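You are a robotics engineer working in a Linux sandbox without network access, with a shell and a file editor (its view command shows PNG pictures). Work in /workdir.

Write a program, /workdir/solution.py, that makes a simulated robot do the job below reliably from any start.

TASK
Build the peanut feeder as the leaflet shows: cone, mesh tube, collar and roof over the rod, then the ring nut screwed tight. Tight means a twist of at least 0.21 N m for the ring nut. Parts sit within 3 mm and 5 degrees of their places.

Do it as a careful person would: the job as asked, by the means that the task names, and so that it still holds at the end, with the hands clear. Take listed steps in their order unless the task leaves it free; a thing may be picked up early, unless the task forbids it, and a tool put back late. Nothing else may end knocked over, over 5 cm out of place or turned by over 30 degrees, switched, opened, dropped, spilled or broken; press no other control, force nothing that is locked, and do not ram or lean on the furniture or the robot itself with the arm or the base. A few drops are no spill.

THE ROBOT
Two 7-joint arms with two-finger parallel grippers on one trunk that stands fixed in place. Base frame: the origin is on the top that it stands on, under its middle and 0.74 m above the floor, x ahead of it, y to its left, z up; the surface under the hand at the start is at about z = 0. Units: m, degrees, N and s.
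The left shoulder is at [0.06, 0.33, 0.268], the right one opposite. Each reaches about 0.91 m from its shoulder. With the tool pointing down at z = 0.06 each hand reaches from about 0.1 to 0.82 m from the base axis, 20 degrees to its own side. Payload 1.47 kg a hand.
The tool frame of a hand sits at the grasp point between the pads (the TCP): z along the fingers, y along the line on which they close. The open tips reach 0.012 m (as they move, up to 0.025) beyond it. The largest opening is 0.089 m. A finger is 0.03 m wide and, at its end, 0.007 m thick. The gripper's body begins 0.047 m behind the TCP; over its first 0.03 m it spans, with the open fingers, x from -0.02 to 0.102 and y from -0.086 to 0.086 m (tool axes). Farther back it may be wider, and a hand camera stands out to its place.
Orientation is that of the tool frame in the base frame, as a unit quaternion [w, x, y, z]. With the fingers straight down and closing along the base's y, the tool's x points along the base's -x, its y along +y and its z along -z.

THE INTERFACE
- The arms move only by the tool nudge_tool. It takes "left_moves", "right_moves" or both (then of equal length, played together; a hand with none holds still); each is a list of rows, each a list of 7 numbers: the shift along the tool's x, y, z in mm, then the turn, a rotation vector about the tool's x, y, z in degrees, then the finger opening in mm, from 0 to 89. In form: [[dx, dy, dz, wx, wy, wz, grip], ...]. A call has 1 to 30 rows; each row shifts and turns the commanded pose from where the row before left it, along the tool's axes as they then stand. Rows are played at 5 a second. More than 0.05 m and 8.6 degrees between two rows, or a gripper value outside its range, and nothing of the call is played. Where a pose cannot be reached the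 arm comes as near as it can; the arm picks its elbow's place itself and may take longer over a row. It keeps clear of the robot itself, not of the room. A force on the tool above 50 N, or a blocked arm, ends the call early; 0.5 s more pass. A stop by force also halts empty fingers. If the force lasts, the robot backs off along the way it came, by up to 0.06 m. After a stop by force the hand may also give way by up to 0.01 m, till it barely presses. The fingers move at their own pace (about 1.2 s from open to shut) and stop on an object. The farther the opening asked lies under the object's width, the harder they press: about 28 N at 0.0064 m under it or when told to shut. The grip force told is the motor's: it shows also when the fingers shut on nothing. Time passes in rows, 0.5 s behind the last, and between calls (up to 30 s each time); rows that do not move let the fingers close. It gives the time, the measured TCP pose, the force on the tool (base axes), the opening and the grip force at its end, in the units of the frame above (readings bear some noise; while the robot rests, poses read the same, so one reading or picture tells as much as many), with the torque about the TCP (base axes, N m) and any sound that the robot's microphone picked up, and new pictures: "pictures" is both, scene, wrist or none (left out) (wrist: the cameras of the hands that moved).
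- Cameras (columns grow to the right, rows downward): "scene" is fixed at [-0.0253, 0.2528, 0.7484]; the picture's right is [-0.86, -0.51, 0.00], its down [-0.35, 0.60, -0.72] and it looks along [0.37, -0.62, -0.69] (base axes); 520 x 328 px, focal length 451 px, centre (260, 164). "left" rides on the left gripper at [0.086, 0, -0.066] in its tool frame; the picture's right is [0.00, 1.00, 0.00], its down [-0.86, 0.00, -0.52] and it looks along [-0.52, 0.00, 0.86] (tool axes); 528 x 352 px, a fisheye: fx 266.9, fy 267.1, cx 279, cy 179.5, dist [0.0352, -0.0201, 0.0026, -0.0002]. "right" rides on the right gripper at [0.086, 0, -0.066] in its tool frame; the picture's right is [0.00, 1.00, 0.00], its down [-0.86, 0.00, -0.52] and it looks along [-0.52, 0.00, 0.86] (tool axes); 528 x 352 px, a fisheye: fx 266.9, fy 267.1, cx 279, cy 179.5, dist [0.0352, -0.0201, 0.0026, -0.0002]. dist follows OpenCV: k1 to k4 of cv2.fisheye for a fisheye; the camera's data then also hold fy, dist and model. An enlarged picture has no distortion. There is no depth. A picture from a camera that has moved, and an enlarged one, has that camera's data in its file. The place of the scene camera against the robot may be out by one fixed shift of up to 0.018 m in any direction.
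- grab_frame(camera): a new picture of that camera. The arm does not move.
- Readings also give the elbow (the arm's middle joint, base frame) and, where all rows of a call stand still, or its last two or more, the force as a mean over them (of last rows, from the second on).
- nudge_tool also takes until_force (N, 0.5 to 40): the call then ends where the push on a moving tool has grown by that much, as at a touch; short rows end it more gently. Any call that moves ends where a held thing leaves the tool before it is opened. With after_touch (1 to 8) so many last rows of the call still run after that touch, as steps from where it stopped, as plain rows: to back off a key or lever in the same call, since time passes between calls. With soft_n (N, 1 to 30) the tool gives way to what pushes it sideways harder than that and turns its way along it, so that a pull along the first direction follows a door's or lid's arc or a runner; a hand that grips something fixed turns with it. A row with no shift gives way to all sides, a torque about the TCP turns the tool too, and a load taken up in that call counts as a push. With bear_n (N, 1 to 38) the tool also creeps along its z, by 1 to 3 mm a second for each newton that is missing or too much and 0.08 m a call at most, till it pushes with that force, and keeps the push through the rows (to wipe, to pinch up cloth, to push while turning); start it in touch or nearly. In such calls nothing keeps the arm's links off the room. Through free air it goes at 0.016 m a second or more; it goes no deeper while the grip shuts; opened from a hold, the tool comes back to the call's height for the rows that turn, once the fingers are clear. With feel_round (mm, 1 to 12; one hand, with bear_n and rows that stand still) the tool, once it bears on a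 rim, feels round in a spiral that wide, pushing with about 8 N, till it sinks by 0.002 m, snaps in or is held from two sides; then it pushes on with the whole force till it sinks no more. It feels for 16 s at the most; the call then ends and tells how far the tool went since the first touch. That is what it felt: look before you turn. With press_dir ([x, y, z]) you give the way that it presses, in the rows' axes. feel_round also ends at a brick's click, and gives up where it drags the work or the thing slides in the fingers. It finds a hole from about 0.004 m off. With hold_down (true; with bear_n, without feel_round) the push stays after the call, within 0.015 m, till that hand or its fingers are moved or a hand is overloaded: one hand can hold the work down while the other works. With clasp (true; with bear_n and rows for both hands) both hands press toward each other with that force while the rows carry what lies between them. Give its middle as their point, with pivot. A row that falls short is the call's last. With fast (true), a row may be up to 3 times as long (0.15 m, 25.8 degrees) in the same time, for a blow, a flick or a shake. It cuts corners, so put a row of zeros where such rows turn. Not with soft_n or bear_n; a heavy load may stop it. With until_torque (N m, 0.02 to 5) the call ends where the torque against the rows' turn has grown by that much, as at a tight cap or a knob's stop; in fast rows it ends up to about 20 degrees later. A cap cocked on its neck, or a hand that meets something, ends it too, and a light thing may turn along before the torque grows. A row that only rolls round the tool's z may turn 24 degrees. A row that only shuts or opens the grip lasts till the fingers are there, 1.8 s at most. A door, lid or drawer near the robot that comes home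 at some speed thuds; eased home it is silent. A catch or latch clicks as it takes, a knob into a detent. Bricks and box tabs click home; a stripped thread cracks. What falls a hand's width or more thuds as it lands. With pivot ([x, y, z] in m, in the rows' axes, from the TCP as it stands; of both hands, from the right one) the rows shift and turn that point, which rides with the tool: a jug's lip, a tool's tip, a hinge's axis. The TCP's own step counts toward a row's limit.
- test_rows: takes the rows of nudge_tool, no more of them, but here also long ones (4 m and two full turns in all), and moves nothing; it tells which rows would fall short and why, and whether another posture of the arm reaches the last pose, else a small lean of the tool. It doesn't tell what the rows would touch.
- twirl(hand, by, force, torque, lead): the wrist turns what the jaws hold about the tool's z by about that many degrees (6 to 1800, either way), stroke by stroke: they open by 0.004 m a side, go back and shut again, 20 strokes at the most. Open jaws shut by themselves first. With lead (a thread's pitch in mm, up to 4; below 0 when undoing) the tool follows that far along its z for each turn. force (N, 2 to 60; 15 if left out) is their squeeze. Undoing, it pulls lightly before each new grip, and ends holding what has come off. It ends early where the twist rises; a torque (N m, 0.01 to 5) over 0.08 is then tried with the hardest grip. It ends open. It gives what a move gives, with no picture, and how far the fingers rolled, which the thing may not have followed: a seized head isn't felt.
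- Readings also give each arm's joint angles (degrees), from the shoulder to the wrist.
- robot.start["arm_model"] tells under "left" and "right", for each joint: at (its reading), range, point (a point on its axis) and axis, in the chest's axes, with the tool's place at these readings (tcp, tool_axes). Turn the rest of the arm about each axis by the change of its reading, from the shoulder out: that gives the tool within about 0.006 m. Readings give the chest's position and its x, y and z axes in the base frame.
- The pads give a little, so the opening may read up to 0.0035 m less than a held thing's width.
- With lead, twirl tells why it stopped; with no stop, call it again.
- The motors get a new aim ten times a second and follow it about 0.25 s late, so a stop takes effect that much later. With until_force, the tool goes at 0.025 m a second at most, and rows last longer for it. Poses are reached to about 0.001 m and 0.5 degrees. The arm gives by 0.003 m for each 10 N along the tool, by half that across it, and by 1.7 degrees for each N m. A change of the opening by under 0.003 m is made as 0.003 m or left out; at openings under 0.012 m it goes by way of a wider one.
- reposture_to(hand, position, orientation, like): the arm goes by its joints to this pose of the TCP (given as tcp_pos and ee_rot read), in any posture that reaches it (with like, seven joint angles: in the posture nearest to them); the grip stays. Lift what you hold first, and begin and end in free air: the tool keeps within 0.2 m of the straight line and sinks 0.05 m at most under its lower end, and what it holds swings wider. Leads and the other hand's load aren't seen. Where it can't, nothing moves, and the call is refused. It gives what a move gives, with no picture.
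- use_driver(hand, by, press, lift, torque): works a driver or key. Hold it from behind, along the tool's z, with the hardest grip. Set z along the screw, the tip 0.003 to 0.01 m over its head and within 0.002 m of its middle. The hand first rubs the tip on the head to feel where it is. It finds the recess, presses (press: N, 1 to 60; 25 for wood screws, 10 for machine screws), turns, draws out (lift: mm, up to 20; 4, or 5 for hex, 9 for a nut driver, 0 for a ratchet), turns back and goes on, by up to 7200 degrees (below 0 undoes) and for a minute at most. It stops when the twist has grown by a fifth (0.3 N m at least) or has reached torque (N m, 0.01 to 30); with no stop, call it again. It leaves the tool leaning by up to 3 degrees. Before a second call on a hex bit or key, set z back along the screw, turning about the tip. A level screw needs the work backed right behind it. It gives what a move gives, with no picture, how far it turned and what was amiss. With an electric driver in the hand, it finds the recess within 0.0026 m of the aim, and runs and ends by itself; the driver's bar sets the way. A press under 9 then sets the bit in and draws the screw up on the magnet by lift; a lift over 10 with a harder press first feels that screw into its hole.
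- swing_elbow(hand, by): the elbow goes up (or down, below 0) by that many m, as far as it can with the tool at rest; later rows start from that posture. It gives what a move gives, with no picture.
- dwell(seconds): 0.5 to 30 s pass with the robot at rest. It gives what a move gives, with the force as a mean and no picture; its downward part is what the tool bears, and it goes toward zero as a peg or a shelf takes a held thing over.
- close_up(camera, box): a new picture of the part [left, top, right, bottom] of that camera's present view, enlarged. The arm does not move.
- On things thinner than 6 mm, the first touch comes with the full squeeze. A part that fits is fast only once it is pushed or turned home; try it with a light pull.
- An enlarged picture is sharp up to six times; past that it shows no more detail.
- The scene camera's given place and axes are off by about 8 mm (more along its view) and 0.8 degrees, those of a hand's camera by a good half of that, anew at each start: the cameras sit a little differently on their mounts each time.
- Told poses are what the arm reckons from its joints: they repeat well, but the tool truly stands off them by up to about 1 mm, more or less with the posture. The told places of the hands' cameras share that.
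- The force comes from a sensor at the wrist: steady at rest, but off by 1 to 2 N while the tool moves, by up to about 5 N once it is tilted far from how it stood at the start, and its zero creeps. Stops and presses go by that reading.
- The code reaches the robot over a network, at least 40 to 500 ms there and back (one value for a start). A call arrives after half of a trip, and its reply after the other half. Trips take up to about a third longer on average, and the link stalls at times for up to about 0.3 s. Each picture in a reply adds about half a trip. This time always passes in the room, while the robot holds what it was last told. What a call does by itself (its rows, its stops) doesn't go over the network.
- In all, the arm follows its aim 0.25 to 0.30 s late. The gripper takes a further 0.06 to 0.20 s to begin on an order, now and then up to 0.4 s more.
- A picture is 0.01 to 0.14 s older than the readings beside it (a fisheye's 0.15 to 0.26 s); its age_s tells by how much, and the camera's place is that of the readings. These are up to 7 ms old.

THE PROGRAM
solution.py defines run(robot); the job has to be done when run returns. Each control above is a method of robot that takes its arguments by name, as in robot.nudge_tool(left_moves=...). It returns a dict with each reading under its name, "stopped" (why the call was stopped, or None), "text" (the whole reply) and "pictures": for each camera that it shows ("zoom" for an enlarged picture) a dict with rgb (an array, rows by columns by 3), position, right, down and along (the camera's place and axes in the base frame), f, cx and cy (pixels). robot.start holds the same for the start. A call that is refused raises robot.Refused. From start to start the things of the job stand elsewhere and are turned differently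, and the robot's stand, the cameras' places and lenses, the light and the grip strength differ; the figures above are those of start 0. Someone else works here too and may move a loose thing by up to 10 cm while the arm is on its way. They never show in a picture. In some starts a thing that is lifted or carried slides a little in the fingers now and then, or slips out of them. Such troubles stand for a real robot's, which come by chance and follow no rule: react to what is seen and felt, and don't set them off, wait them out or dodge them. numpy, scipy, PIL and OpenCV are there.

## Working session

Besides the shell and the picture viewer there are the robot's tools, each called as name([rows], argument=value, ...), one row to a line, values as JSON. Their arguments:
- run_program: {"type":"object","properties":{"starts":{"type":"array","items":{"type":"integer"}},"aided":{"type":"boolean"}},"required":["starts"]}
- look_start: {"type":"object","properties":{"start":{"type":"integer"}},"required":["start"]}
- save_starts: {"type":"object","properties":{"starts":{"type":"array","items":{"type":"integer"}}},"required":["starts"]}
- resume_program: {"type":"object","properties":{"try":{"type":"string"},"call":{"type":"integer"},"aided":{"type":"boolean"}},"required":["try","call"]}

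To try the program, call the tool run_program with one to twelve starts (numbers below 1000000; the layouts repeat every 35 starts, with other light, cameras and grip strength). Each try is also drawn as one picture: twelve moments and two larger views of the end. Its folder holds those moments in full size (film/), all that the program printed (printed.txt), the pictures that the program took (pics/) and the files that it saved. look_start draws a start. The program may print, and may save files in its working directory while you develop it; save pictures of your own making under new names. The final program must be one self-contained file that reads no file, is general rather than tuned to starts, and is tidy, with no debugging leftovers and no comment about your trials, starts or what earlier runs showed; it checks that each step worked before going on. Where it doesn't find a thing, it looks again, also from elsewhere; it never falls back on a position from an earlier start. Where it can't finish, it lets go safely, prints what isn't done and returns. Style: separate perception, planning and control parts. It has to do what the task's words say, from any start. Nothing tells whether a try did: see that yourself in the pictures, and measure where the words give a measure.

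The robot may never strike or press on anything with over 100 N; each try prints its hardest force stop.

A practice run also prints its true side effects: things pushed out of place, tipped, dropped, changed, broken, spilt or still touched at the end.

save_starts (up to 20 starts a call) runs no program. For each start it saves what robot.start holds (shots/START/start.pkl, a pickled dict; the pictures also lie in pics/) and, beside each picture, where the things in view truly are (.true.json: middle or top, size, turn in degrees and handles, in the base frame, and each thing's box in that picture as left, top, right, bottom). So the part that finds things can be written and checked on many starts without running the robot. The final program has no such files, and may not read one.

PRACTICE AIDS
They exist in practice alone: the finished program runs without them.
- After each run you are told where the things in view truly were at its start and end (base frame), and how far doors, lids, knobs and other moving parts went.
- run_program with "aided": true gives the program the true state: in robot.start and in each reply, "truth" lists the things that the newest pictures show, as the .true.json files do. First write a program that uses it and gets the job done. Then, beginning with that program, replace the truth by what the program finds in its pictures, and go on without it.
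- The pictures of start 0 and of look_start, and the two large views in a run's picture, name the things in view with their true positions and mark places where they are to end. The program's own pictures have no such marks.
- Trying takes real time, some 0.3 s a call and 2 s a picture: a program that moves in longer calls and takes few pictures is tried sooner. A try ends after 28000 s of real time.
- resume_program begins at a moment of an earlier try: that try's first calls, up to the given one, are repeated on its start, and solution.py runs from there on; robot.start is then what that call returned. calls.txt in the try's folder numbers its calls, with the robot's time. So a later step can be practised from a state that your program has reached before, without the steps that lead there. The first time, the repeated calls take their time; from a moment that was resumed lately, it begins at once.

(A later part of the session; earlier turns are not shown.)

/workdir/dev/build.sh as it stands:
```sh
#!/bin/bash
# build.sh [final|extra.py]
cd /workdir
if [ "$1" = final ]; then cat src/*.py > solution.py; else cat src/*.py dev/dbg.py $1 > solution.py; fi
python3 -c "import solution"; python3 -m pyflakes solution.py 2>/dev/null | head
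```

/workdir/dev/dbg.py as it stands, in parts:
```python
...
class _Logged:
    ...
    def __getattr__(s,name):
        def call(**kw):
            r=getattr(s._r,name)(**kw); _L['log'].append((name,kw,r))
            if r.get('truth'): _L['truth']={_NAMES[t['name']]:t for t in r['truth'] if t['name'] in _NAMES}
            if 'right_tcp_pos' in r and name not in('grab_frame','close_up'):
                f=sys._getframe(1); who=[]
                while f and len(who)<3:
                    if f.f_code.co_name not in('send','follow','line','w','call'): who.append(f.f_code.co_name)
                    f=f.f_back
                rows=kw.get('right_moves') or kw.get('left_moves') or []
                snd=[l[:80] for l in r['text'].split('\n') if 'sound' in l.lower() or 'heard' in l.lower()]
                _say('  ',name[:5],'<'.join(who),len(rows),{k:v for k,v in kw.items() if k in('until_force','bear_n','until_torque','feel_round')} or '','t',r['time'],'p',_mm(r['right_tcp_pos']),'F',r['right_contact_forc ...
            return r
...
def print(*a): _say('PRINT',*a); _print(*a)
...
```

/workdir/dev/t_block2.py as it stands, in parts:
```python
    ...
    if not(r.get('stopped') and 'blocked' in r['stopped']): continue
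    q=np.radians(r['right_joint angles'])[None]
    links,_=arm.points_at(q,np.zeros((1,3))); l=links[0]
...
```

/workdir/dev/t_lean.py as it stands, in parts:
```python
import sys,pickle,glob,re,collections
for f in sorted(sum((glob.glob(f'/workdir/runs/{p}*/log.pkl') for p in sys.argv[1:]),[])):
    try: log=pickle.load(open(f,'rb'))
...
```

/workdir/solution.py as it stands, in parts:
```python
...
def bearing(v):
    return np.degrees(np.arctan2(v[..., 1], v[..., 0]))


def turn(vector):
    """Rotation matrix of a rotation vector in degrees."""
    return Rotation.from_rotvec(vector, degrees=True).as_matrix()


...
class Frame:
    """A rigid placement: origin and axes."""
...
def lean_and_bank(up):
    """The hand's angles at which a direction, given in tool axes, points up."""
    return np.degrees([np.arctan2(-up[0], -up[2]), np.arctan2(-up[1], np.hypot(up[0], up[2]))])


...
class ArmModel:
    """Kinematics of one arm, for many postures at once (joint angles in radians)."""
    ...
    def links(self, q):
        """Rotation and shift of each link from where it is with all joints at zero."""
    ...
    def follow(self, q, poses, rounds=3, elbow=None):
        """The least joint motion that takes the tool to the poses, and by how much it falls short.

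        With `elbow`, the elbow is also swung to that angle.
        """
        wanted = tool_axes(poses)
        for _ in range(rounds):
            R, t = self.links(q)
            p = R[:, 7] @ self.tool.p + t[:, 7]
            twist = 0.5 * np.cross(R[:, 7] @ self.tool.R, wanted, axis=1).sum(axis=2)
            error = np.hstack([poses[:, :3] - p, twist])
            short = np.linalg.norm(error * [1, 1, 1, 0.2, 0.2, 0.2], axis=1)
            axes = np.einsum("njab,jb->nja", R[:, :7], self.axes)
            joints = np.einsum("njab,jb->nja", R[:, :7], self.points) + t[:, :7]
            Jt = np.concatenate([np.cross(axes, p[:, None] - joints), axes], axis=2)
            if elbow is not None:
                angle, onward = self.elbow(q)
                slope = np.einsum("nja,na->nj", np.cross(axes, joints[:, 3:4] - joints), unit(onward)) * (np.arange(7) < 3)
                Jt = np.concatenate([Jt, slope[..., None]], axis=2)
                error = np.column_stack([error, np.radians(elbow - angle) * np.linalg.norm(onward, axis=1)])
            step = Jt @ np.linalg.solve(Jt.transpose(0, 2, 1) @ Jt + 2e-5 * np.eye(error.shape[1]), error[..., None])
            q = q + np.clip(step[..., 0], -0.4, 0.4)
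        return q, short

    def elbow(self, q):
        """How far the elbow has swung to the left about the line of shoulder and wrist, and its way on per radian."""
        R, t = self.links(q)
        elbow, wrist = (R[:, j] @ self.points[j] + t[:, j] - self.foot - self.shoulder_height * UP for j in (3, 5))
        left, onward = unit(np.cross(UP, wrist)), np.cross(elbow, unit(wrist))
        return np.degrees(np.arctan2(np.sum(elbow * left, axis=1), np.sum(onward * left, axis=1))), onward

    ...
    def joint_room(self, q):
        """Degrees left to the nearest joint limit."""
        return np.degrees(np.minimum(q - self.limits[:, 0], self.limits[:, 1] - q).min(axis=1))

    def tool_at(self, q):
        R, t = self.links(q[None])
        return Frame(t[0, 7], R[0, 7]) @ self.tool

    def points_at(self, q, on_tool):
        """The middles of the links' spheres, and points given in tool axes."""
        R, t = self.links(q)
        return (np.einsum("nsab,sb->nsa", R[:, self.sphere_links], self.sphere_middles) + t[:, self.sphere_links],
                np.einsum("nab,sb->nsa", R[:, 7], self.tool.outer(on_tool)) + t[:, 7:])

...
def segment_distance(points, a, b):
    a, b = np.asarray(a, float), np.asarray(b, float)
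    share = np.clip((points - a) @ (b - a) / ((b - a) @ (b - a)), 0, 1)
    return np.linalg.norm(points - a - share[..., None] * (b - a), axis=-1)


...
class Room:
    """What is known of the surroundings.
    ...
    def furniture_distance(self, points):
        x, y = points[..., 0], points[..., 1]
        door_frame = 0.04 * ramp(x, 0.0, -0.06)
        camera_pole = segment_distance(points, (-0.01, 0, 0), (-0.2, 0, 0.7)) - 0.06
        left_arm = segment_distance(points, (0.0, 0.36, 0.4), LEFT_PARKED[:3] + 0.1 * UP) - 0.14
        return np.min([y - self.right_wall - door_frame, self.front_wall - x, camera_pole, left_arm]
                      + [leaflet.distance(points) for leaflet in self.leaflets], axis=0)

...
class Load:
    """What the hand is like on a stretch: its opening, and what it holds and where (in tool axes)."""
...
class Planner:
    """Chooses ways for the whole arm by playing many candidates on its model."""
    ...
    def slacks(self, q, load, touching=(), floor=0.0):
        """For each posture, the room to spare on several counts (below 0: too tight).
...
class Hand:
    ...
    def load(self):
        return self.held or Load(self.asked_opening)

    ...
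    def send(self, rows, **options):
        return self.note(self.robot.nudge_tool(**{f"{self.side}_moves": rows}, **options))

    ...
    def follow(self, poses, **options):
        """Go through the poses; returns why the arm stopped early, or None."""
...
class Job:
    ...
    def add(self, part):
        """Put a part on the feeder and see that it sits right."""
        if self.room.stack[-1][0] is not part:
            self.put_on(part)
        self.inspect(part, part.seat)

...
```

View /tmp/door.png

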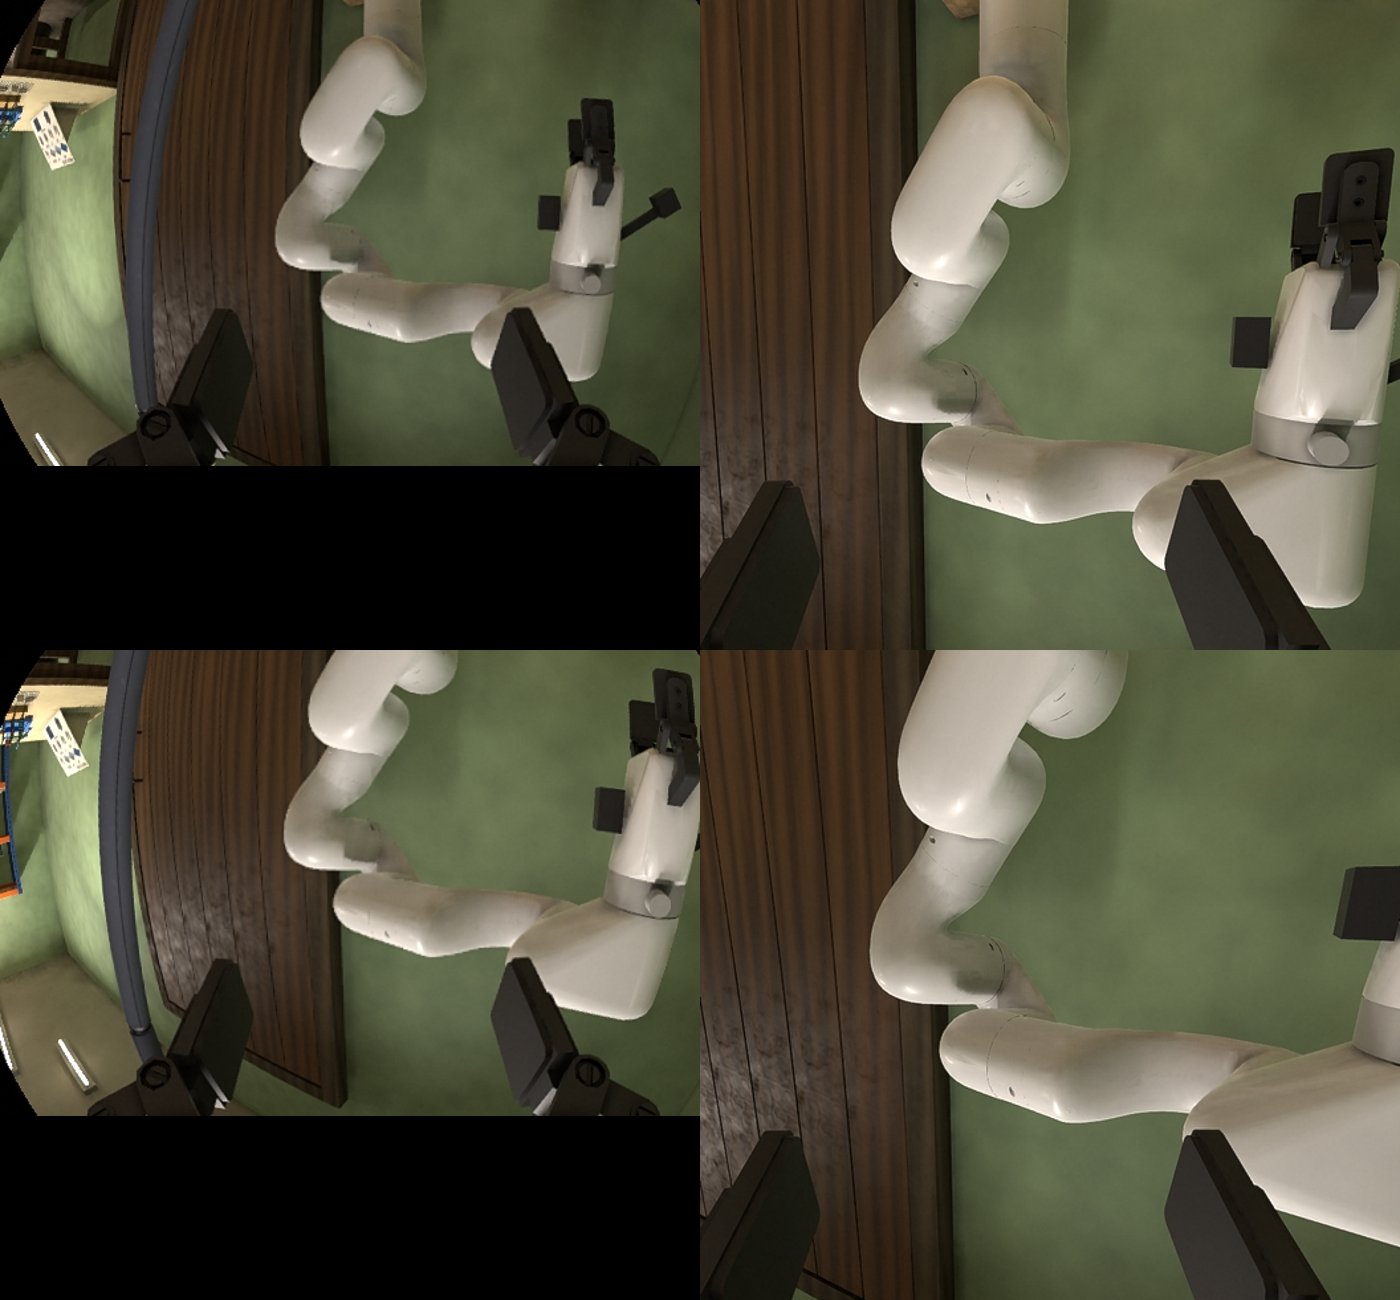

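```bash
cd /workdir && bash dev/build.sh && cat > dev/t_elbow.py <<'E'
import sys,pickle,glob,re,numpy as np
sys.path.insert(0,'/workdir')
from solution import *
import builtins; print=builtins.print
out=[]
for f in sorted(sum((glob.glob(f'/workdir/runs/{p}*/log.pkl') for p in sys.argv[1:]),[])):
    log=pickle.load(open(f,'rb')); arm=ArmModel(log[0][2],'right'); run=f.split('/')[3]
    w=[l for l in open(f.replace('log.pkl','dbg.txt')) if '] room' in l]
    if not w: continue
    wall=float(w[-1].split()[2]); prev=None
    for i,(n,kw,r) in enumerate(log):
        if 'right_joint angles' not in r: continue
        q=np.radians(r['right_joint angles'])
        if n=='nudge_tool' and 'right_moves' in kw and prev is not None and not r['stopped'] :
            rows=np.array(kw['right_moves'])
            if np.abs(rows[:,:6]).sum()>5:
                q0=np.radians(prev['right_joint angles']); fr=arm.tool_at(q0); qq=q0[None].copy(); q4=q0[3]
                for row in rows:
                    fr=fr@Frame(row[:3]/1000,turn(row[3:6]))
                    pose=np.array([*fr.p,bearing(fr.R[:,1])+90,*lean_and_bank(fr.R[2])])
                    qq,_=arm.follow(qq,pose[None]); q4=max(q4,qq[0,3])
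                a=arm.points_at(qq,np.zeros((1,3)))[0][0]; b=arm.points_at(q[None],np.zeros((1,3)))[0][0]
                room=Room(wall,0.75); d=(room.furniture_distance(b)-arm.sphere_radii)
                out.append((run,i,np.degrees(q4),np.degrees(q[3]),np.linalg.norm(a-b,axis=1).max(),d.min(),(room.furniture_distance(a)-arm.sphere_radii).min(),arm.elbow(qq)[0][0],arm.elbow(q[None])[0][0],len(rows),np.degrees(q0),np.degrees(qq[0]),np.degrees(q)))
        prev=r
pickle.dump(out,open('/tmp/elb.pkl','wb'))
E
OMP_NUM_THREADS=1 python3 dev/t_elbow.py 038 041 045 && python3 - <<'E'
import pickle,numpy as np
np.set_printoptions(precision=0,suppress=True,linewidth=220)
o=pickle.load(open('/tmp/elb.pkl','rb'))
q4=np.array([x[2] for x in o]); e=np.array([x[4] for x in o]); d=np.array([x[5] for x in o])
for a,b in((0,100),(100,120),(120,140),(140,150),(150,155),(155,160),(160,165),(165,180)):
    m=(q4>=a)&(q4<b); print(a,b,m.sum(),1000*np.percentile(e[m],[50,90,99,100]))
for k in np.argsort(-e)[:25]: x=o[k]; print(x[0],x[1],'q4 %.0f err %.0f clear %.0f/%.0f elbow %.0f/%.0f rows %d'%(x[2],1000*x[4],1000*x[5],1000*x[6],x[7],x[8],x[9]),x[10],x[11],x[12])
print()
best={}
for x in o: 
    if x[0] not in best or x[5]<best[x[0]][5]: best[x[0]]=x
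for x in sorted(best.values(),key=lambda x:x[5])[:12]: print(x[0],x[1],'q4 %.0f err %.0f clear %.0f/%.0f'%(x[2],1000*x[4],1000*x[5],1000*x[6]),x[12])
E
```

```text
0 100 15 [ 2.  4. 12. 13.]
100 120 81 [ 2.  4. 12. 19.]
120 140 662 [  2.   4.  14. 157.]
140 150 958 [ 2.  4.  8. 18.]
150 155 453 [ 2.  4.  7. 37.]
155 160 405 [  2.   5. 108. 126.]
160 165 441 [ 2.  4.  9. 43.]
165 180 411 [ 2.  5. 44. 69.]
045_start134 83 q4 125 err 157 clear 45/168 elbow 20/-18 rows 30 [-76.  29. 149. 125. -28.  96. -41.] [-57. -17.  69. 111.  34.  86.  58.] [-86.  16. 114. 114.   6.  75.  82.]
045_start127 393 q4 157 err 126 clear 94/23 elbow 97/71 rows 13 [ -5. -75.  24. 157.  24.  96.  20.] [-32. -93.  35. 157.  37. 111.  86.] [-12. -81.  30. 160.  30.  98. 102.]
045_start127 517 q4 158 err 126 clear 94/23 elbow 97/71 rows 13 [ -5. -75.  24. 157.  24.  96.  20.] [-32. -93.  35. 158.  38. 111.  86.] [-12. -81.  30. 159.  29.  99. 103.]
045_start127 542 q4 157 err 126 clear 93/23 elbow 97/72 rows 13 [ -4. -75.  24. 157.  24.  97.  20.] [-32. -93.  35. 157.  38. 111.  86.] [-12. -81.  30. 160.  30.  99. 103.]
045_start127 436 q4 157 err 125 clear 97/22 elbow 97/72 rows 13 [ -5. -76.  24. 157.  24.  96.  19.] [-32. -93.  35. 157.  38. 111.  86.] [-13. -81.  30. 159.  30.  99. 102.]
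045_start127 471 q4 158 err 108 clear 97/26 elbow 96/74 rows 13 [ -4. -75.  24. 157.  23.  96.  20.] [-31. -92.  35. 158.  37. 110.  87.] [-14. -82.  30. 159.  30. 100. 101.]
045_start127 455 q4 158 err 108 clear 99/28 elbow 95/73 rows 13 [ -3. -75.  24. 157.  23.  96.  21.] [-31. -92.  35. 158.  37. 110.  87.] [-14. -81.  30. 159.  30. 100. 101.]
045_start127 412 q4 157 err 108 clear 97/27 elbow 95/74 rows 13 [ -4. -75.  24. 157.  23.  96.  21.] [-31. -92.  34. 157.  37. 110.  87.] [-14. -82.  30. 159.  30. 100. 101.]
045_start127 404 q4 158 err 107 clear 99/28 elbow 95/74 rows 13 [ -3. -74.  23. 157.  23.  96.  21.] [-31. -92.  34. 158.  37. 110.  87.] [-14. -82.  30. 160.  30. 100. 101.]
045_start127 420 q4 158 err 107 clear 97/27 elbow 95/74 rows 13 [ -4. -75.  24. 157.  23.  96.  21.] [-31. -92.  34. 158.  37. 110.  87.] [-14. -82.  30. 159.  30. 100. 101.]
045_start127 528 q4 158 err 107 clear 99/28 elbow 95/74 rows 13 [ -3. -75.  24. 157.  23.  96.  21.] [-31. -92.  35. 158.  37. 110.  88.] [-14. -82.  30. 159.  30. 100. 102.]
045_start127 339 q4 158 err 107 clear 97/28 elbow 95/73 rows 13 [ -3. -75.  23. 157.  23.  96.  21.] [-31. -92.  34. 158.  37. 110.  87.] [-14. -81.  31. 159.  30. 100. 102.]
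045_start127 487 q4 158 err 107 clear 97/28 elbow 95/74 rows 13 [ -3. -75.  23. 157.  23.  96.  21.] [-31. -92.  34. 158.  37. 110.  87.] [-14. -82.  30. 159.  30. 100. 102.]
045_start127 355 q4 157 err 106 clear 99/29 elbow 95/73 rows 13 [ -3. -75.  24. 157.  23.  96.  21.] [-30. -91.  34. 157.  37. 110.  88.] [-14. -81.  30. 159.  30.  99. 102.]
045_start127 447 q4 158 err 106 clear 98/28 elbow 95/74 rows 13 [ -3. -74.  23. 157.  23.  96.  21.] [-31. -92.  34. 158.  37. 110.  87.] [-14. -82.  30. 160.  30.  99. 102.]
045_start127 347 q4 157 err 106 clear 99/29 elbow 94/73 rows 13 [ -3. -74.  24. 157.  23.  96.  21.] [-30. -91.  34. 157.  37. 110.  88.] [-14. -81.  30. 159.  30.  99. 102.]
045_start127 479 q4 158 err 106 clear 96/28 elbow 95/74 rows 13 [ -3. -75.  23. 157.  23.  96.  21.] [-31. -92.  34. 158.  37. 110.  87.] [-14. -82.  31. 159.  30. 100. 101.]
045_start127 363 q4 158 err 104 clear 100/31 elbow 94/73 rows 13 [ -2. -74.  23. 157.  22.  96.  22.] [-30. -91.  34. 158.  37. 110.  88.] [-14. -81.  30. 159.  30.  99. 102.]
045_start127 331 q4 158 err 104 clear 99/30 elbow 95/74 rows 13 [ -3. -74.  23. 157.  23.  96.  21.] [-30. -91.  34. 158.  37. 110.  88.] [-14. -82.  30. 159.  30. 100. 101.]
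045_start127 463 q4 158 err 104 clear 95/28 elbow 95/74 rows 13 [ -3. -75.  24. 157.  23.  96.  21.] [-31. -92.  34. 158.  37. 110.  87.] [-14. -82.  30. 159.  30. 100. 101.]
045_start127 323 q4 158 err 103 clear 100/31 elbow 94/74 rows 13 [ -2. -74.  23. 157.  22.  96.  22.] [-30. -91.  34. 158.  37. 110.  87.] [-13. -82.  30. 160.  30.  99. 101.]
038_start34 178 q4 174 err 69 clear 45/45 elbow -97/-84 rows 18 [-14. -64.   1. 147.   1.  97. -42.] [ -34.  -94. -104.  173.   -8.   85.  -88.] [-32. -82. -96. 174.   2.  85. -99.]
045_start124 141 q4 171 err 58 clear 93/92 elbow 20/10 rows 6 [ 11. -23.  72. 168.  -1.  59. 147.] [  5. -21.  76. 171.  -5.  53. 149.] [ 17. -11.  58. 170. -18.  56. 160.]
045_start127 558 q4 165 err 44 clear 88/58 elbow 86/77 rows 2 [-20. -91.  38. 165.  40. 103.  94.] [-23. -88.  33. 159.  35. 105.  94.] [-16. -84.  31. 160.  32. 101.  99.]
045_start127 514 q4 165 err 44 clear 89/59 elbow 85/76 rows 2 [-20. -90.  39. 165.  40. 102.  95.] [-23. -87.  33. 159.  34. 105.  94.] [-16. -83.  31. 160.  32. 101. 100.]

038_start22 392 q4 160 err 3 clear 13/16 [  5. -54.  28. 161.  24.  71.  75.]
045_start127 625 q4 168 err 2 clear 16/16 [  3. -76.  27. 168.  27.  87. -51.]
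045_start134 84 q4 121 err 2 clear 21/22 [-95.  21. 124. 120.   2.  67. 105.]
045_start124 160 q4 161 err 1 clear 23/22 [ 110.  -51.  -95.  161.  -44.   83. -139.]
045_start119 347 q4 129 err 1 clear 27/27 [-18.  -7. -14. 124.  -2.  62. -27.]
045_start117 27 q4 163 err 2 clear 31/30 [ 20. -49.  29. 163. -33.  56. -83.]
038_start29 22 q4 140 err 4 clear 36/36 [-10. -60. -10. 140.  -9. 100.  15.]
045_start105 160 q4 156 err 8 clear 41/42 [106. -53. -65. 140.  21.  52. -89.]
038_start34 180 q4 174 err 4 clear 45/45 [ -24.  -76. -111.  170.  -10.   81. -108.]
045_start107 155 q4 164 err 2 clear 46/47 [  47.  -42. -104.  162.   68.   59. -162.]
045_start139 155 q4 136 err 2 clear 46/47 [-44.  17.  13. 137. -74.  30. -55.]
041_start68 178 q4 154 err 1 clear 47/46 [ 27. -46. -34. 154. -40.  76. -58.]
```

```bash
cd /workdir && grep -n "^\[8[0-6]\]" runs/045_start134/dbg.txt | cut -c1-220; cat > dev/t_pred.py <<'E'
import sys,pickle,numpy as np
sys.path.insert(0,'/workdir')
from solution import *
import builtins; print=builtins.print
np.set_printoptions(precision=0,suppress=True,linewidth=220)
run,i=sys.argv[1],int(sys.argv[2]); log=pickle.load(open(f'/workdir/runs/{run}/log.pkl','rb')); arm=ArmModel(log[0][2],'right')
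wall=float([l for l in open(f'/workdir/runs/{run}/dbg.txt') if '] room' in l][-1].split()[2])
prev=next(r for n,k,r in log[i-1::-1] if 'right_joint angles' in r); pl=Planner(arm,Room(wall,0.75))
q0=np.radians(prev['right_joint angles']); fr=arm.tool_at(q0); qq=q0[None].copy()
print(np.degrees(arm.limits).T, prev['time'],log[i][2]['time'])
for row in np.array(log[i][1]['right_moves']):
    fr=fr@Frame(row[:3]/1000,turn(row[3:6])); pose=np.array([*fr.p,bearing(fr.R[:,1])+90,*lean_and_bank(fr.R[2])])
    qq,_=arm.follow(qq,pose[None]); l=arm.points_at(qq,np.zeros((1,3)))[0][0]
    pole=(segment_distance(l,(-0.01,0,0),(-0.2,0,0.7))-0.06-arm.sphere_radii).min()
    print(pose*[1000,1000,1000,1,1,1],np.degrees(qq[0]),'pole %.0f'%(1000*pole),{k[:14]:round(1000*v[0]) for k,v in pl.slacks(qq,Load(0.02)).items() if v[0]<0.08 and 'work' not in k})
print(log[i][2]['right_joint angles'])
E
python3 dev/t_pred.py 045_start134 83;python3 dev/t_pred.py 045_start127 393; python3 dev/t_pred.py 045_start127 315;python3 dev/t_pred.py 038_start34 178;python3 dev/t_pred.py 045_start124 141
```

```text
107:[80]    nudge travel<view<view_feeder 1  t 173.2 p [256.8, -85.2, 313.0] F [0.3, 0.7, -0.9] Tz -0.02 w 56.0  
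108:[80] arrived; joint miss 0 [-76.  29. 149. 125. -28.  96. -41.]
109:[82] fit <lambda> dish [432.6, -103.0, -0.5] match 0.73 
110:[82] route to [433.0, -105.0, 296.0, -75.0, 20.0, 0.0] cost 0.0 min 0.0 total 0.3  cpu 32
111:[83]    nudge travel<thread<put_on 30  t 182.1 p [432.9, -104.8, 295.1] F [0.2, 0.2, -0.6] Tz 0.01 w 56.0  
112:[84]    nudge travel<thread<put_on 3  t 183.6 p [433.1, -105.6, 296.1] F [0.0, 0.3, -0.5] Tz -0.01 w 56.0  
113:[84] route to [435.0, -102.0, 296.0, 30.0, 20.0, 0.0] cost 0.0 min 0.0 total 3.4  cpu 34
114:[85]    nudge travel<thread<put_on 19  t 189.8 p [434.8, -101.3, 295.8] F [-0.1, 0.8, -0.9] Tz 0.04 w 56.0  
115:[86] arrived; joint miss 6 [-29.  26.  76.  91. -19. 102.  19.]
[[-175. -116. -175.   -3. -175.  -95. -175.]
 [ 175.  118.  175.  181.  175.  178.  175.]] 173.2 182.1
[257. -85. 313. 120.  20.  -0.] [-76.  29. 149. 125. -28.  96. -41.] pole 248 {'arm and furnit': 37, 'hand and parts': 66, 'joints': 69}
[257. -85. 313. 120.  20.  -0.] [-76.  29. 149. 125. -28.  96. -41.] pole 248 {'arm and furnit': 37, 'hand and parts': 66, 'joints': 69}
[284. -82. 311. 117.  20.  -0.] [-77.  26. 145. 122. -28.  94. -42.] pole 248 {'arm and furnit': 45, 'hand and parts': 66}
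[313. -81. 308. 113.  20.  -0.] [-78.  22. 141. 120. -28.  92. -43.] pole 248 {'arm and furnit': 54, 'hand and parts': 66}
[342. -83. 305. 110.  20.  -0.] [-79.  18. 137. 117. -27.  91. -45.] pole 248 {'arm and furnit': 64, 'hand and parts': 66}
[372. -87. 302. 106.  20.  -0.] [-79.  13. 133. 114. -25.  89. -48.] pole 248 {'arm and furnit': 77, 'hand and parts': 66}
[403. -95. 299. 103.  20.   0.] [-81.   8. 128. 110. -22.  87. -51.] pole 248 {'hand and parts': 66}
[ 433. -104.  296.  100.   20.    0.] [-82.   2. 124. 107. -18.  85. -55.] pole 248 {'hand and parts': 66}
[ 433. -104.  296.   93.   20.    0.] [-83.  -1. 122. 105. -15.  87. -51.] pole 248 {'hand and parts': 66}
[ 433. -104.  296.   86.   20.    0.] [-84.  -4. 121. 103. -11.  88. -47.] pole 248 {'hand and parts': 66}
[ 433. -104.  296.   79.   20.    0.] [-86.  -7. 121. 101.  -8.  90. -44.] pole 248 {'hand and parts': 66}
[ 433. -104.  296.   72.   20.    0.] [-87. -10. 120.  99.  -4.  92. -39.] pole 244 {'hand and parts': 66}
[ 433. -104.  296.   65.   20.    0.] [-88. -12. 119.  97.  -1.  94. -35.] pole 237 {'hand and parts': 66}
[ 433. -104.  296.   58.   20.    0.] [-90. -14. 118.  96.   2.  95. -31.] pole 232 {'hand and parts': 66}
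[ 433. -104.  296.   51.   20.    0.] [-91. -15. 117.  94.   5.  97. -26.] pole 228 {'hand and parts': 66}
[ 433. -104.  296.   44.   20.    0.] [-92. -16. 116.  94.   8.  98. -21.] pole 225 {'hand and parts': 66}
[ 433. -104.  296.   37.   20.    0.] [-93. -17. 115.  93.  11.  99. -16.] pole 223 {'hand and parts': 66}
[ 433. -104.  296.   30.   20.    0.] [-93. -18. 114.  93.  13. 100. -11.] pole 221 {'hand and parts': 66}
[ 433. -104.  296.   23.   20.    0.] [-94. -18. 113.  93.  15. 100.  -5.] pole 221 {'hand and parts': 66}
[ 433. -104.  296.   16.   20.    0.] [-94. -18. 112.  93.  18. 100.   0.] pole 221 {'hand and parts': 66}
[ 433. -104.  296.    9.   20.    0.] [-93. -18. 110.  94.  19. 100.   6.] pole 221 {'hand and parts': 66}
[ 433. -104.  296.    2.   20.    0.] [-92. -17. 109.  95.  21.  99.  12.] pole 222 {'hand and parts': 66}
[ 433. -104.  296.   -5.   20.    0.] [-91. -16. 107.  97.  22.  98.  18.] pole 224 {'hand and parts': 66}
[ 433. -104.  296.  -12.   20.    0.] [-88. -15. 104.  98.  23.  96.  25.] pole 227 {'hand and parts': 66}
[ 433. -104.  296.  -19.   20.    0.] [-85. -13. 101. 100.  24.  94.  32.] pole 231 {'hand and parts': 66}
[ 433. -104.  296.  -26.   20.    0.] [-81. -11.  97. 102.  24.  92.  39.] pole 238 {'hand and parts': 66}
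[ 433. -104.  296.  -33.   20.    0.] [-72.  -7.  90. 105.  23.  89.  47.] pole 248 {'hand and parts': 66}
[ 433. -104.  296.  -40.   20.    0.] [-59.  -8.  77. 107.  24.  86.  53.] pole 244 {'hand and parts': 66}
[ 433. -104.  296.  -47.   20.    0.] [-58. -13.  73. 109.  30.  86.  55.] pole 227 {'hand and parts': 66}
[ 433. -104.  296.  -54.   20.    0.] [-57. -17.  69. 111.  34.  86.  58.] pole 213 {'hand and parts': 66}
[-86.2, 15.9, 114.5, 113.8, 5.7, 75.0, 81.8]
[[-175. -116. -175.   -3. -175.  -95. -175.]
 [ 175.  118.  175.  181.  175.  178.  175.]] 807.6 811.5
[ 196. -223.  250.  -22.   -0.    0.] [ -7. -76.  25. 157.  25.  97.  25.] pole 134 {'arm and furnit': 38, 'hand and parts': 66, 'hand and colum': 76, 'hand and upper': 64, 'joints': 63}
[ 196. -223.  248.  -29.   -0.    0.] [ -9. -78.  26. 157.  26.  98.  30.] pole 124 {'arm and furnit': 50, 'hand and parts': 66, 'hand and colum': 73, 'hand and upper': 56, 'joints': 63}
[ 195. -223.  247.  -36.   -0.    0.] [-11. -79.  27. 157.  27.  99.  35.] pole 114 {'arm and furnit': 63, 'hand and parts': 66, 'hand and colum': 70, 'hand and upper': 49, 'joints': 63}
[ 195. -223.  245.  -43.   -0.    0.] [-13. -80.  28. 157.  28. 100.  40.] pole 104 {'arm and furnit': 75, 'hand and parts': 66, 'hand and colum': 69, 'hand and upper': 42, 'joints': 62}
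[ 195. -223.  244.  -49.   -0.    0.] [-16. -81.  29. 157.  29. 101.  45.] pole 94 {'arm and furnit': 72, 'hand and parts': 66, 'hand and colum': 68, 'hand and upper': 36, 'joints': 62}
[ 195. -223.  242.  -56.   -0.    0.] [-18. -83.  30. 157.  31. 102.  50.] pole 84 {'arm and furnit': 62, 'hand and parts': 66, 'hand and colum': 67, 'hand and upper': 31, 'joints': 62}
[ 195. -223.  241.  -63.   -0.    0.] [-20. -84.  31. 157.  32. 103.  55.] pole 74 {'arm and furnit': 52, 'hand and parts': 66, 'hand and colum': 68, 'hand and upper': 26, 'joints': 62}
[ 195. -223.  239.  -70.   -0.    0.] [-22. -85.  32. 157.  33. 104.  60.] pole 65 {'arm and furnit': 43, 'hand and parts': 66, 'hand and colum': 69, 'hand and upper': 23, 'joints': 62}
[ 195. -223.  238.  -77.   -0.    0.] [-24. -87.  32. 157.  34. 106.  65.] pole 56 {'arm and furnit': 34, 'hand and parts': 66, 'hand and colum': 71, 'hand and upper': 20, 'joints': 62}
[ 195. -223.  236.  -84.   -0.    0.] [-26. -88.  33. 157.  35. 107.  71.] pole 47 {'arm and furnit': 25, 'hand and parts': 66, 'hand and colum': 73, 'hand and upper': 19, 'joints': 62}
[ 195. -223.  235.  269.   -0.    0.] [-28. -90.  34. 157.  36. 108.  76.] pole 39 {'arm and furnit': 17, 'hand and parts': 66, 'hand and colum': 75, 'hand and upper': 19, 'joints': 62}
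[ 195. -223.  233.  262.   -0.    0.] [-30. -91.  34. 157.  37. 110.  81.] pole 31 {'arm and furnit': 9, 'hand and parts': 66, 'hand and colum': 65, 'hand and upper': 21, 'joints': 62}
[ 195. -223.  231.  256.   -0.    0.] [-32. -93.  35. 157.  37. 111.  86.] pole 23 {'arm and furnit': 1, 'hand and parts': 66, 'hand and colum': 56, 'hand and upper': 23, 'joints': 61}
[-12.1, -80.6, 29.7, 159.7, 29.5, 98.4, 102.5]
[[-175. -116. -175.   -3. -175.  -95. -175.]
 [ 175.  118.  175.  181.  175.  178.  175.]] 628.0 630.7
[ 196. -222.  192.  -82.    0.    0.] [-15. -87.  37. 165.  37.  99.  76.] pole 83 {'arm and furnit': 61, 'hand and parts': 66, 'hand and colum': 71, 'hand and upper': 31, 'joints': 38}
[ 196. -222.  192.  -60.   -0.    0.] [ -9. -83.  34. 166.  34.  94.  59.] pole 111 {'arm and furnit': 63, 'hand and parts': 66, 'hand and colum': 65, 'hand and upper': 40, 'joints': 36}
[ 196. -222.  192.  -37.   -0.    0.] [ -3. -80.  31. 167.  30.  91.  41.] pole 139 {'arm and furnit': 28, 'hand and parts': 66, 'hand and colum': 66, 'hand and upper': 52, 'joints': 34}
[ 196. -222.  192.  -15.   -0.    0.] [  3. -76.  27. 167.  26.  88.  24.] pole 155 {'arm and furnit': -7, 'hand and parts': 66, 'hand and colum': 72, 'hand and upper': 52, 'joints': 32}
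[1.7, -76.8, 27.2, 167.5, 26.2, 87.6, 35.1]
[[-175. -116. -175.   -3. -175.  -95. -175.]
 [ 175.  118.  175.  181.  175.  178.  175.]] 390.8 397.0
[ 221. -364.  313.   29.    0.    0.] [-14. -64.   1. 147.   1.  97. -42.] pole 139 {'hand and parts': 66}
[ 221. -364.  313.   30.   -7.    0.] [-14. -69.  -3. 150.   2.  95. -44.] pole 137 {'hand and parts': 66}
[ 221. -364.  313.   31.  -13.    0.] [-13. -75.  -7. 153.   3.  93. -47.] pole 135 {'hand and parts': 66, 'joints': 76}
[ 221. -364.  313.   32.  -20.    0.] [-14. -80. -11. 155.   4.  91. -49.] pole 133 {'hand and parts': 66, 'joints': 68}
[ 221. -364.  313.   34.  -27.    0.] [-14. -85. -16. 158.   5.  89. -51.] pole 131 {'hand and parts': 66, 'joints': 60}
[ 221. -364.  313.   35.  -34.    0.] [-15. -90. -21. 160.   6.  88. -53.] pole 130 {'hand and parts': 66, 'joints': 53}
[ 221. -364.  313.   36.  -41.    0.] [-16. -94. -27. 163.   6.  87. -55.] pole 128 {'hand and parts': 66, 'joints': 46}
[ 221. -364.  313.   37.  -48.    0.] [-18. -98. -33. 165.   6.  86. -58.] pole 127 {'hand and parts': 66, 'hand and colum': 79, 'joints': 39}
[ 221. -364.  313.   39.  -55.    0.] [ -21. -101.  -41.  167.    6.   86.  -60.] pole 125 {'arm and furnit': 80, 'hand and parts': 66, 'hand and colum': 74, 'hand and upper': 80, 'joints': 33}
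[ 221. -364.  313.   40.  -62.    0.] [ -23. -104.  -48.  169.    6.   85.  -63.] pole 124 {'arm and furnit': 65, 'hand and parts': 66, 'hand and colum': 69, 'hand and upper': 74, 'joints': 27}
[ 221. -364.  313.   41.  -68.    0.] [ -26. -106.  -57.  170.    5.   85.  -65.] pole 124 {'arm and furnit': 53, 'hand and parts': 66, 'hand and colum': 63, 'hand and upper': 69, 'joints': 22}
[ 221. -364.  313.   42.  -75.    0.] [ -29. -106.  -65.  172.    5.   85.  -68.] pole 124 {'arm and furnit': 42, 'hand and parts': 66, 'hand and colum': 56, 'hand and upper': 64, 'joints': 18}
[ 221. -364.  313.   43.  -82.    0.] [ -32. -106.  -74.  173.    4.   85.  -72.] pole 122 {'arm and furnit': 34, 'hand and parts': 66, 'hand and colum': 50, 'hand and upper': 60, 'joints': 15}
[ 221. -364.  313.   45.  -89.   -0.] [ -34. -104.  -83.  174.    3.   86.  -75.] pole 115 {'arm and furnit': 28, 'hand and parts': 66, 'hand and colum': 45, 'hand and upper': 58, 'joints': 13}
[ 221. -364.  313.   46.  -96.   -0.] [ -35. -102.  -91.  174.    3.   86.  -79.] pole 111 {'arm and furnit': 25, 'hand and parts': 66, 'hand and colum': 41, 'hand and upper': 56, 'joints': 12}
[ 225. -367.  286.   45.  -96.   -0.] [-35. -98. -98. 174.  -3.  86. -83.] pole 108 {'arm and furnit': 24, 'hand and parts': 66, 'hand and colum': 37, 'hand and upper': 55, 'joints': 12}
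[ 229. -369.  259.   45.  -96.   -0.] [ -34.  -94. -104.  173.   -8.   85.  -88.] pole 110 {'arm and furnit': 23, 'hand and parts': 66, 'hand and colum': 40, 'hand and upper': 60, 'joints': 14}
[ 229. -369.  259.   45.  -96.   -0.] [ -34.  -94. -104.  173.   -8.   85.  -88.] pole 110 {'arm and furnit': 23, 'hand and parts': 66, 'hand and colum': 40, 'hand and upper': 60, 'joints': 14}
[-32.2, -82.5, -96.1, 173.6, 1.5, 84.6, -98.9]
[[-175. -116. -175.   -3. -175.  -95. -175.]
 [ 175.  118.  175.  181.  175.  178.  175.]] 283.0 285.2
[ 169. -241.   47.  -72.  -45.    0.] [ 10. -23.  72. 168.  -2.  58. 147.] pole 86 {'arm and furnit': 64, 'hand and parts': 66, 'hand and colum': 38, 'hand and upper': 34, 'joints': 30}
[ 170. -245.   45.  -72.  -45.    0.] [  9. -23.  73. 169.  -2.  57. 147.] pole 87 {'arm and furnit': 65, 'hand and parts': 66, 'hand and colum': 36, 'hand and upper': 32, 'joints': 28}
[ 171. -248.   42.  -72.  -45.    0.] [  8. -22.  73. 169.  -3.  56. 148.] pole 88 {'arm and furnit': 66, 'hand and parts': 66, 'hand and colum': 33, 'hand and upper': 29, 'joints': 26}
[ 172. -251.   39.  -72.  -45.   -0.] [  7. -22.  74. 170.  -3.  55. 148.] pole 89 {'arm and furnit': 67, 'hand and parts': 66, 'hand and colum': 31, 'hand and upper': 27, 'joints': 25}
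[ 173. -255.   36.  -72.  -45.   -0.] [  6. -21.  75. 170.  -4.  54. 149.] pole 91 {'arm and furnit': 69, 'hand and parts': 66, 'hand and colum': 29, 'hand and upper': 25, 'joints': 23}
[ 174. -258.   33.  -72.  -45.   -0.] [  5. -21.  76. 171.  -5.  53. 149.] pole 92 {'arm and furnit': 70, 'hand and parts': 66, 'hand and colum': 27, 'hand and upper': 23, 'joints': 22}
[17.4, -11.4, 57.6, 170.1, -18.4, 55.5, 159.9]
```

```bash
cd /workdir && cat > dev/t_sing.py <<'E'
import sys,pickle,glob,re,numpy as np
sys.path.insert(0,'/workdir')
from solution import *
import builtins; print=builtins.print
out=[]
def sig(arm,q):
    R,t=arm.links(q); p=R[:,7]@arm.tool.p+t[:,7]
    axes=np.einsum("njab,jb->nja",R[:,:7],arm.axes); joints=np.einsum("njab,jb->nja",R[:,:7],arm.points)+t[:,:7]
    Jt=np.concatenate([np.cross(axes,p[:,None]-joints),0.3*axes],axis=2)
    return np.linalg.svd(Jt,compute_uv=False)[:,-1]
for f in sorted(sum((glob.glob(f'/workdir/runs/{p}*/log.pkl') for p in sys.argv[1:]),[])):
    log=pickle.load(open(f,'rb')); arm=ArmModel(log[0][2],'right'); run=f.split('/')[3]
    w=[l for l in open(f.replace('log.pkl','dbg.txt')) if '] room' in l]
    if not w: continue
    wall=float(w[-1].split()[2]); prev=None
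    for i,(n,kw,r) in enumerate(log):
        if 'right_joint angles' not in r: continue
        q=np.radians(r['right_joint angles'])
        if n=='nudge_tool' and 'right_moves' in kw and prev is not None and not r['stopped'] :
            rows=np.array(kw['right_moves'])
            if np.abs(rows[:,:6]).sum()>30:
                q0=np.radians(prev['right_joint angles']); fr=arm.tool_at(q0); qs=[q0[None].copy()]
                for row in rows:
                    fr=fr@Frame(row[:3]/1000,turn(row[3:6]))
                    pose=np.array([*fr.p,bearing(fr.R[:,1])+90,*lean_and_bank(fr.R[2])])
                    qs.append(arm.follow(qs[-1],pose[None])[0])
                qs=np.vstack(qs); L=arm.points_at(qs,np.zeros((1,3)))[0]; b=arm.points_at(q[None],np.zeros((1,3)))[0][0]
                d=np.degrees(qs)
                out.append(dict(run=run,i=i,err=np.linalg.norm(L[-1]-b,axis=1).max(),sig=sig(arm,qs).min(),sh=np.hypot(d[:,1],np.abs(d[:,2])-90).min(),
                   lim=arm.joint_room(qs).min(),pole=(segment_distance(L,(-0.01,0,0),(-0.2,0,0.7))-0.06-arm.sphere_radii).min(),rows=len(rows),q=np.degrees(q),qp=d[-1],step=np.abs(np.diff(d,axis=0)).max(),
                   clear=(Room(wall,.75).furniture_distance(b)-arm.sphere_radii).min()))
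        prev=r
pickle.dump(out,open('/tmp/sing%s.pkl'%sys.argv[1],'wb'))
E
(OMP_NUM_THREADS=1 python3 dev/t_sing.py 038 041 045 043 & OMP_NUM_THREADS=1 python3 dev/t_sing.py 02 032 033 035 036 037; wait) && python3 - <<'E'
import pickle,numpy as np
np.set_printoptions(precision=0,suppress=True,linewidth=220)
o=pickle.load(open('/tmp/sing038.pkl','rb'))+pickle.load(open('/tmp/sing02.pkl','rb')); print(len(o),len({x['run'] for x in o}))
g=lambda k:np.array([x[k] for x in o]); e=g('err')
for k,edges in(('sig',(0,.01,.02,.03,.04,.05,.07,1)),('sh',(0,5,10,15,20,30,45,300)),('lim',(0,5,8,12,16,25,200)),('pole',(0,.02,.04,.06,.08,1))):
  for a,b in zip(edges,edges[1:]):
    m=(g(k)>=a)&(g(k)<b)
    if m.any(): print(k,a,b,m.sum(),1000*np.percentile(e[m],[50,90,99,100]))
seen=set()
for k in np.argsort(-e)[:90]:
    x=o[k]
    if (x['run'],round(x['sig'],2)) in seen: continue
    seen.add((x['run'],round(x['sig'],2)))
    print(x['run'],x['i'],'err %.0f sig %.3f sh %.0f lim %.0f pole %.0f rows %d step %.0f clear %.0f'%(1000*x['err'],x['sig'],x['sh'],x['lim'],1000*x['pole'],x['rows'],x['step'],1000*x['clear']),x['qp'],x['q'])
E
```

```text
9265 84
sig 0.01 0.02 7 [ 4.  8. 12. 12.]
sig 0.02 0.03 22 [  4.  18. 129. 157.]
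sig 0.03 0.04 43 [ 3. 13. 71. 81.]
sig 0.04 0.05 80 [  3.   9.  67. 163.]
sig 0.05 0.07 404 [  3.   8.  61. 170.]
sig 0.07 1 8709 [  2.   4.  17. 303.]
sh 5 10 3 [ 19. 130. 154. 157.]
sh 10 15 20 [ 6. 18. 24. 24.]
sh 15 20 40 [ 4.  9. 30. 41.]
sh 20 30 203 [  3.   9.  29. 163.]
sh 30 45 667 [  3.   6.  20. 170.]
sh 45 300 8332 [  2.   4.  17. 303.]
lim 0 5 15 [ 3.  8. 10. 11.]
lim 5 8 101 [  2.  13. 115. 126.]
lim 8 12 242 [  3.   8. 158. 303.]
lim 12 16 716 [  3.   5.  32. 170.]
lim 16 25 2232 [  2.   4.  83. 164.]
lim 25 200 5958 [  2.   4.  11. 157.]
pole 0 0.02 13 [ 7. 11. 14. 14.]
pole 0.02 0.04 111 [  4. 107. 126. 163.]
pole 0.04 0.06 252 [  3.  13. 146. 303.]
pole 0.06 0.08 493 [  3.   6.  22. 104.]
pole 0.08 1 8392 [  2.   4.  12. 259.]
023_start1 92 err 303 sig 0.128 sh 94 lim 8 pole 47 rows 14 step 10 clear -11 [ -50. -108.  -43.  139.  -29.  127.  -64.] [ -94.  -66.  -43.  144.  -14.  105. -112.]
027_start17 145 err 259 sig 0.079 sh 54 lim 10 pole 97 rows 5 step 6 clear 38 [ -41.  -65.  -73.  170.   16.   94. -110.] [ -37. -110.  -98.  171.  -14.   93.  -69.]
043_start82 738 err 170 sig 0.069 sh 38 lim 12 pole 87 rows 6 step 2 clear 145 [-46. -38.  92. 169.   5.  41.  31.] [-28. -10.  59. 167. -41.  50.  65.]
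022_start2 28 err 164 sig 0.153 sh 86 lim 17 pole 136 rows 14 step 4 clear 97 [  1. -99.   2. 146.  -2. 118.  12.] [-30. -97.   0. 148.   4. 115. -12.]
043_start82 634 err 163 sig 0.060 sh 40 lim 16 pole 49 rows 5 step 10 clear 157 [-57. -40.  91. 157.  90.  24. -44.] [-44. -10.  73. 164.  39.  -4.  -9.]
032_start29 176 err 163 sig 0.042 sh 25 lim 11 pole 37 rows 8 step 12 clear 104 [-21. -26.  96. 170. -23.  52. 150.] [ -2.   4.  65. 167. -51.  70. 172.]
045_start134 83 err 157 sig 0.020 sh 7 lim 26 pole 213 rows 30 step 13 clear 45 [-57. -17.  69. 111.  34.  86.  58.] [-86.  16. 114. 114.   6.  75.  82.]
035_start12 230 err 152 sig 0.118 sh 79 lim 10 pole 43 rows 7 step 8 clear 50 [  1. -94. 106. 171. -16.  44. 113.] [ -4. -68.  94. 168. -48.  58. 137.]
028_start22 163 err 141 sig 0.082 sh 54 lim 11 pole 41 rows 6 step 5 clear 96 [-54. -52.  75. 170.  33.  71.  35.] [-35. -31.  48. 172.   7.  63.  57.]
045_start127 393 err 126 sig 0.138 sh 100 lim 23 pole 23 rows 13 step 5 clear 94 [-32. -93.  35. 157.  37. 111.  86.] [-12. -81.  30. 160.  30.  98. 102.]
028_start29 196 err 126 sig 0.080 sh 59 lim 7 pole 30 rows 7 step 5 clear 58 [109. -26. -36. 174. -43.  75.  -9.] [135. -43. -66. 172. -56.  92.   3.]
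043_start82 91 err 104 sig 0.080 sh 46 lim 14 pole 75 rows 6 step 1 clear 163 [-38. -44.  74. 167.  65.  63.   9.] [-24. -26.  58. 168.  51.  48.  19.]
022_start5 34 err 85 sig 0.145 sh 128 lim 19 pole 146 rows 15 step 3 clear 148 [ 37. -93.   3. 158.   8. 101. -15.] [ 22. -94.   5. 157.  14. 104. -29.]
027_start22 136 err 78 sig 0.115 sh 50 lim 19 pole -28 rows 26 step 7 clear 8 [ 135.   85. -126.  135.   42.  116.  106.] [ 145.   73. -125.  136.   37.  107.  116.]
027_start19 126 err 72 sig 0.078 sh 52 lim 9 pole 73 rows 6 step 6 clear 111 [ 23. -45.  64. 172.  20.  65. -54.] [ 33. -36.  48. 172.   5.  62. -42.]
038_start34 178 err 69 sig 0.091 sh 95 lim 7 pole 108 rows 18 step 9 clear 45 [ -34.  -94. -104.  173.   -8.   85.  -88.] [-32. -82. -96. 174.   2.  85. -99.]
045_start124 141 err 58 sig 0.040 sh 25 lim 10 pole 84 rows 6 step 1 clear 93 [  5. -21.  76. 171.  -5.  53. 149.] [ 17. -11.  58. 170. -18.  56. 160.]
028_start22 245 err 56 sig 0.072 sh 53 lim 7 pole 104 rows 6 step 6 clear 93 [-37. -39.  54. 174.  16.  66.  50.] [-25. -33.  38. 175.   5.  64.  59.]
035_start22 367 err 45 sig 0.089 sh 33 lim 9 pole 190 rows 10 step 4 clear 71 [ -22.   35.  105.  112.  -26.  114. -166.] [ -18.   44.  106.  112.  -30.  118. -159.]
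045_start127 558 err 44 sig 0.117 sh 104 lim 16 pole 58 rows 2 step 3 clear 88 [-23. -88.  33. 159.  35. 105.  94.] [-16. -84.  31. 160.  32. 101.  99.]
027_start22 151 err 41 sig 0.050 sh 20 lim 15 pole 86 rows 13 step 16 clear 41 [ 160.   74. -148.  156.   30.  104.   -8.] [ 154.   78. -145.  156.   32.  108.  -13.]
027_start3 369 err 38 sig 0.119 sh 95 lim 16 pole 140 rows 5 step 1 clear 152 [  3. -78.  35. 165.  34.  91. 132.] [  9. -75.  32. 165.  30.  87. 137.]
028_start12 199 err 37 sig 0.140 sh 79 lim 17 pole 161 rows 3 step 3 clear 117 [-104.  -49.  158.   96.  -25.  135.  149.] [-95. -52. 147.  97. -23. 132. 142.]
045_start132 215 err 37 sig 0.144 sh 99 lim 10 pole 145 rows 3 step 5 clear 64 [  10. -106.  -96.  140.   -4.   75.  -85.] [ 10. -99. -96. 140.   1.  75. -90.]
045_start127 498 err 35 sig 0.113 sh 100 lim 14 pole 44 rows 8 step 9 clear 66 [-24. -94.  39. 164.  41. 106.  91.] [-19. -91.  38. 165.  39. 102.  96.]
025_start12 179 err 34 sig 0.118 sh 54 lim 30 pole -4 rows 30 step 9 clear 17 [-36. -56.  87. 123. -14.  74. 100.] [-36. -49.  88. 122. -20.  76. 106.]
032_start14 43 err 29 sig 0.057 sh 22 lim 34 pole 168 rows 28 step 10 clear 38 [  76.  -22.  -87.  130.   16.   78. -129.] [  77.  -27.  -86.  130.   11.   77. -124.]
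022_start2 183 err 29 sig 0.129 sh 59 lim 40 pole 88 rows 8 step 10 clear 91 [-85. -69.  64. 139.  57.  90.  12.] [-83. -64.  64. 139.  54.  86.  14.]
022_start4 69 err 28 sig 0.146 sh 89 lim 18 pole 27 rows 21 step 7 clear 13 [-43. -98.  -2. 145.   3. 118. -14.] [-48. -98.  -2. 146.   4. 119. -19.]
022_start2 193 err 27 sig 0.120 sh 53 lim 39 pole 90 rows 8 step 10 clear 95 [-80. -61.  64. 140.  52.  83.  16.] [-77. -56.  63. 140.  49.  79.  19.]
045_start134 67 err 24 sig 0.040 sh 15 lim 41 pole 201 rows 10 step 12 clear 168 [-54. -14.  85. 113.  10.  71. 117.] [-57. -19.  86. 112.  16.  73. 113.]
041_start68 16 err 22 sig 0.028 sh 10 lim 36 pole 196 rows 19 step 7 clear 65 [  86.  -13.  -98.  111.   -1.   81. -139.] [  86.  -17.  -96.  111.   -5.   81. -136.]
022_start2 208 err 22 sig 0.114 sh 51 lim 38 pole 107 rows 8 step 10 clear 114 [-72. -48.  61. 141.  43.  73.  24.] [-69. -45.  60. 141.  40.  71.  26.]
041_start65 101 err 21 sig 0.122 sh 95 lim 14 pole 148 rows 18 step 6 clear 68 [  3. -98. -74. 167. -11.  61. -67.] [  1. -95. -72. 167.  -6.  60. -71.]
032_start22 380 err 21 sig 0.086 sh 32 lim 22 pole 56 rows 24 step 10 clear 72 [-122.  -39.  107.  104.   20.  108.  152.] [-121.  -43.  103.  104.   22.  110.  149.]
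032_start22 428 err 21 sig 0.068 sh 25 lim 48 pole 121 rows 11 step 17 clear 110 [-94. -38. 111. 104.  -1.  89. 124.] [-92. -42. 107. 104.   3.  89. 121.]
023_start10 188 err 20 sig 0.103 sh 58 lim 21 pole 248 rows 24 step 7 clear 197 [-109.   -3.  148.  124.   18.   45.  118.] [-95.  -3. 134. 124.  20.  46. 117.]
```

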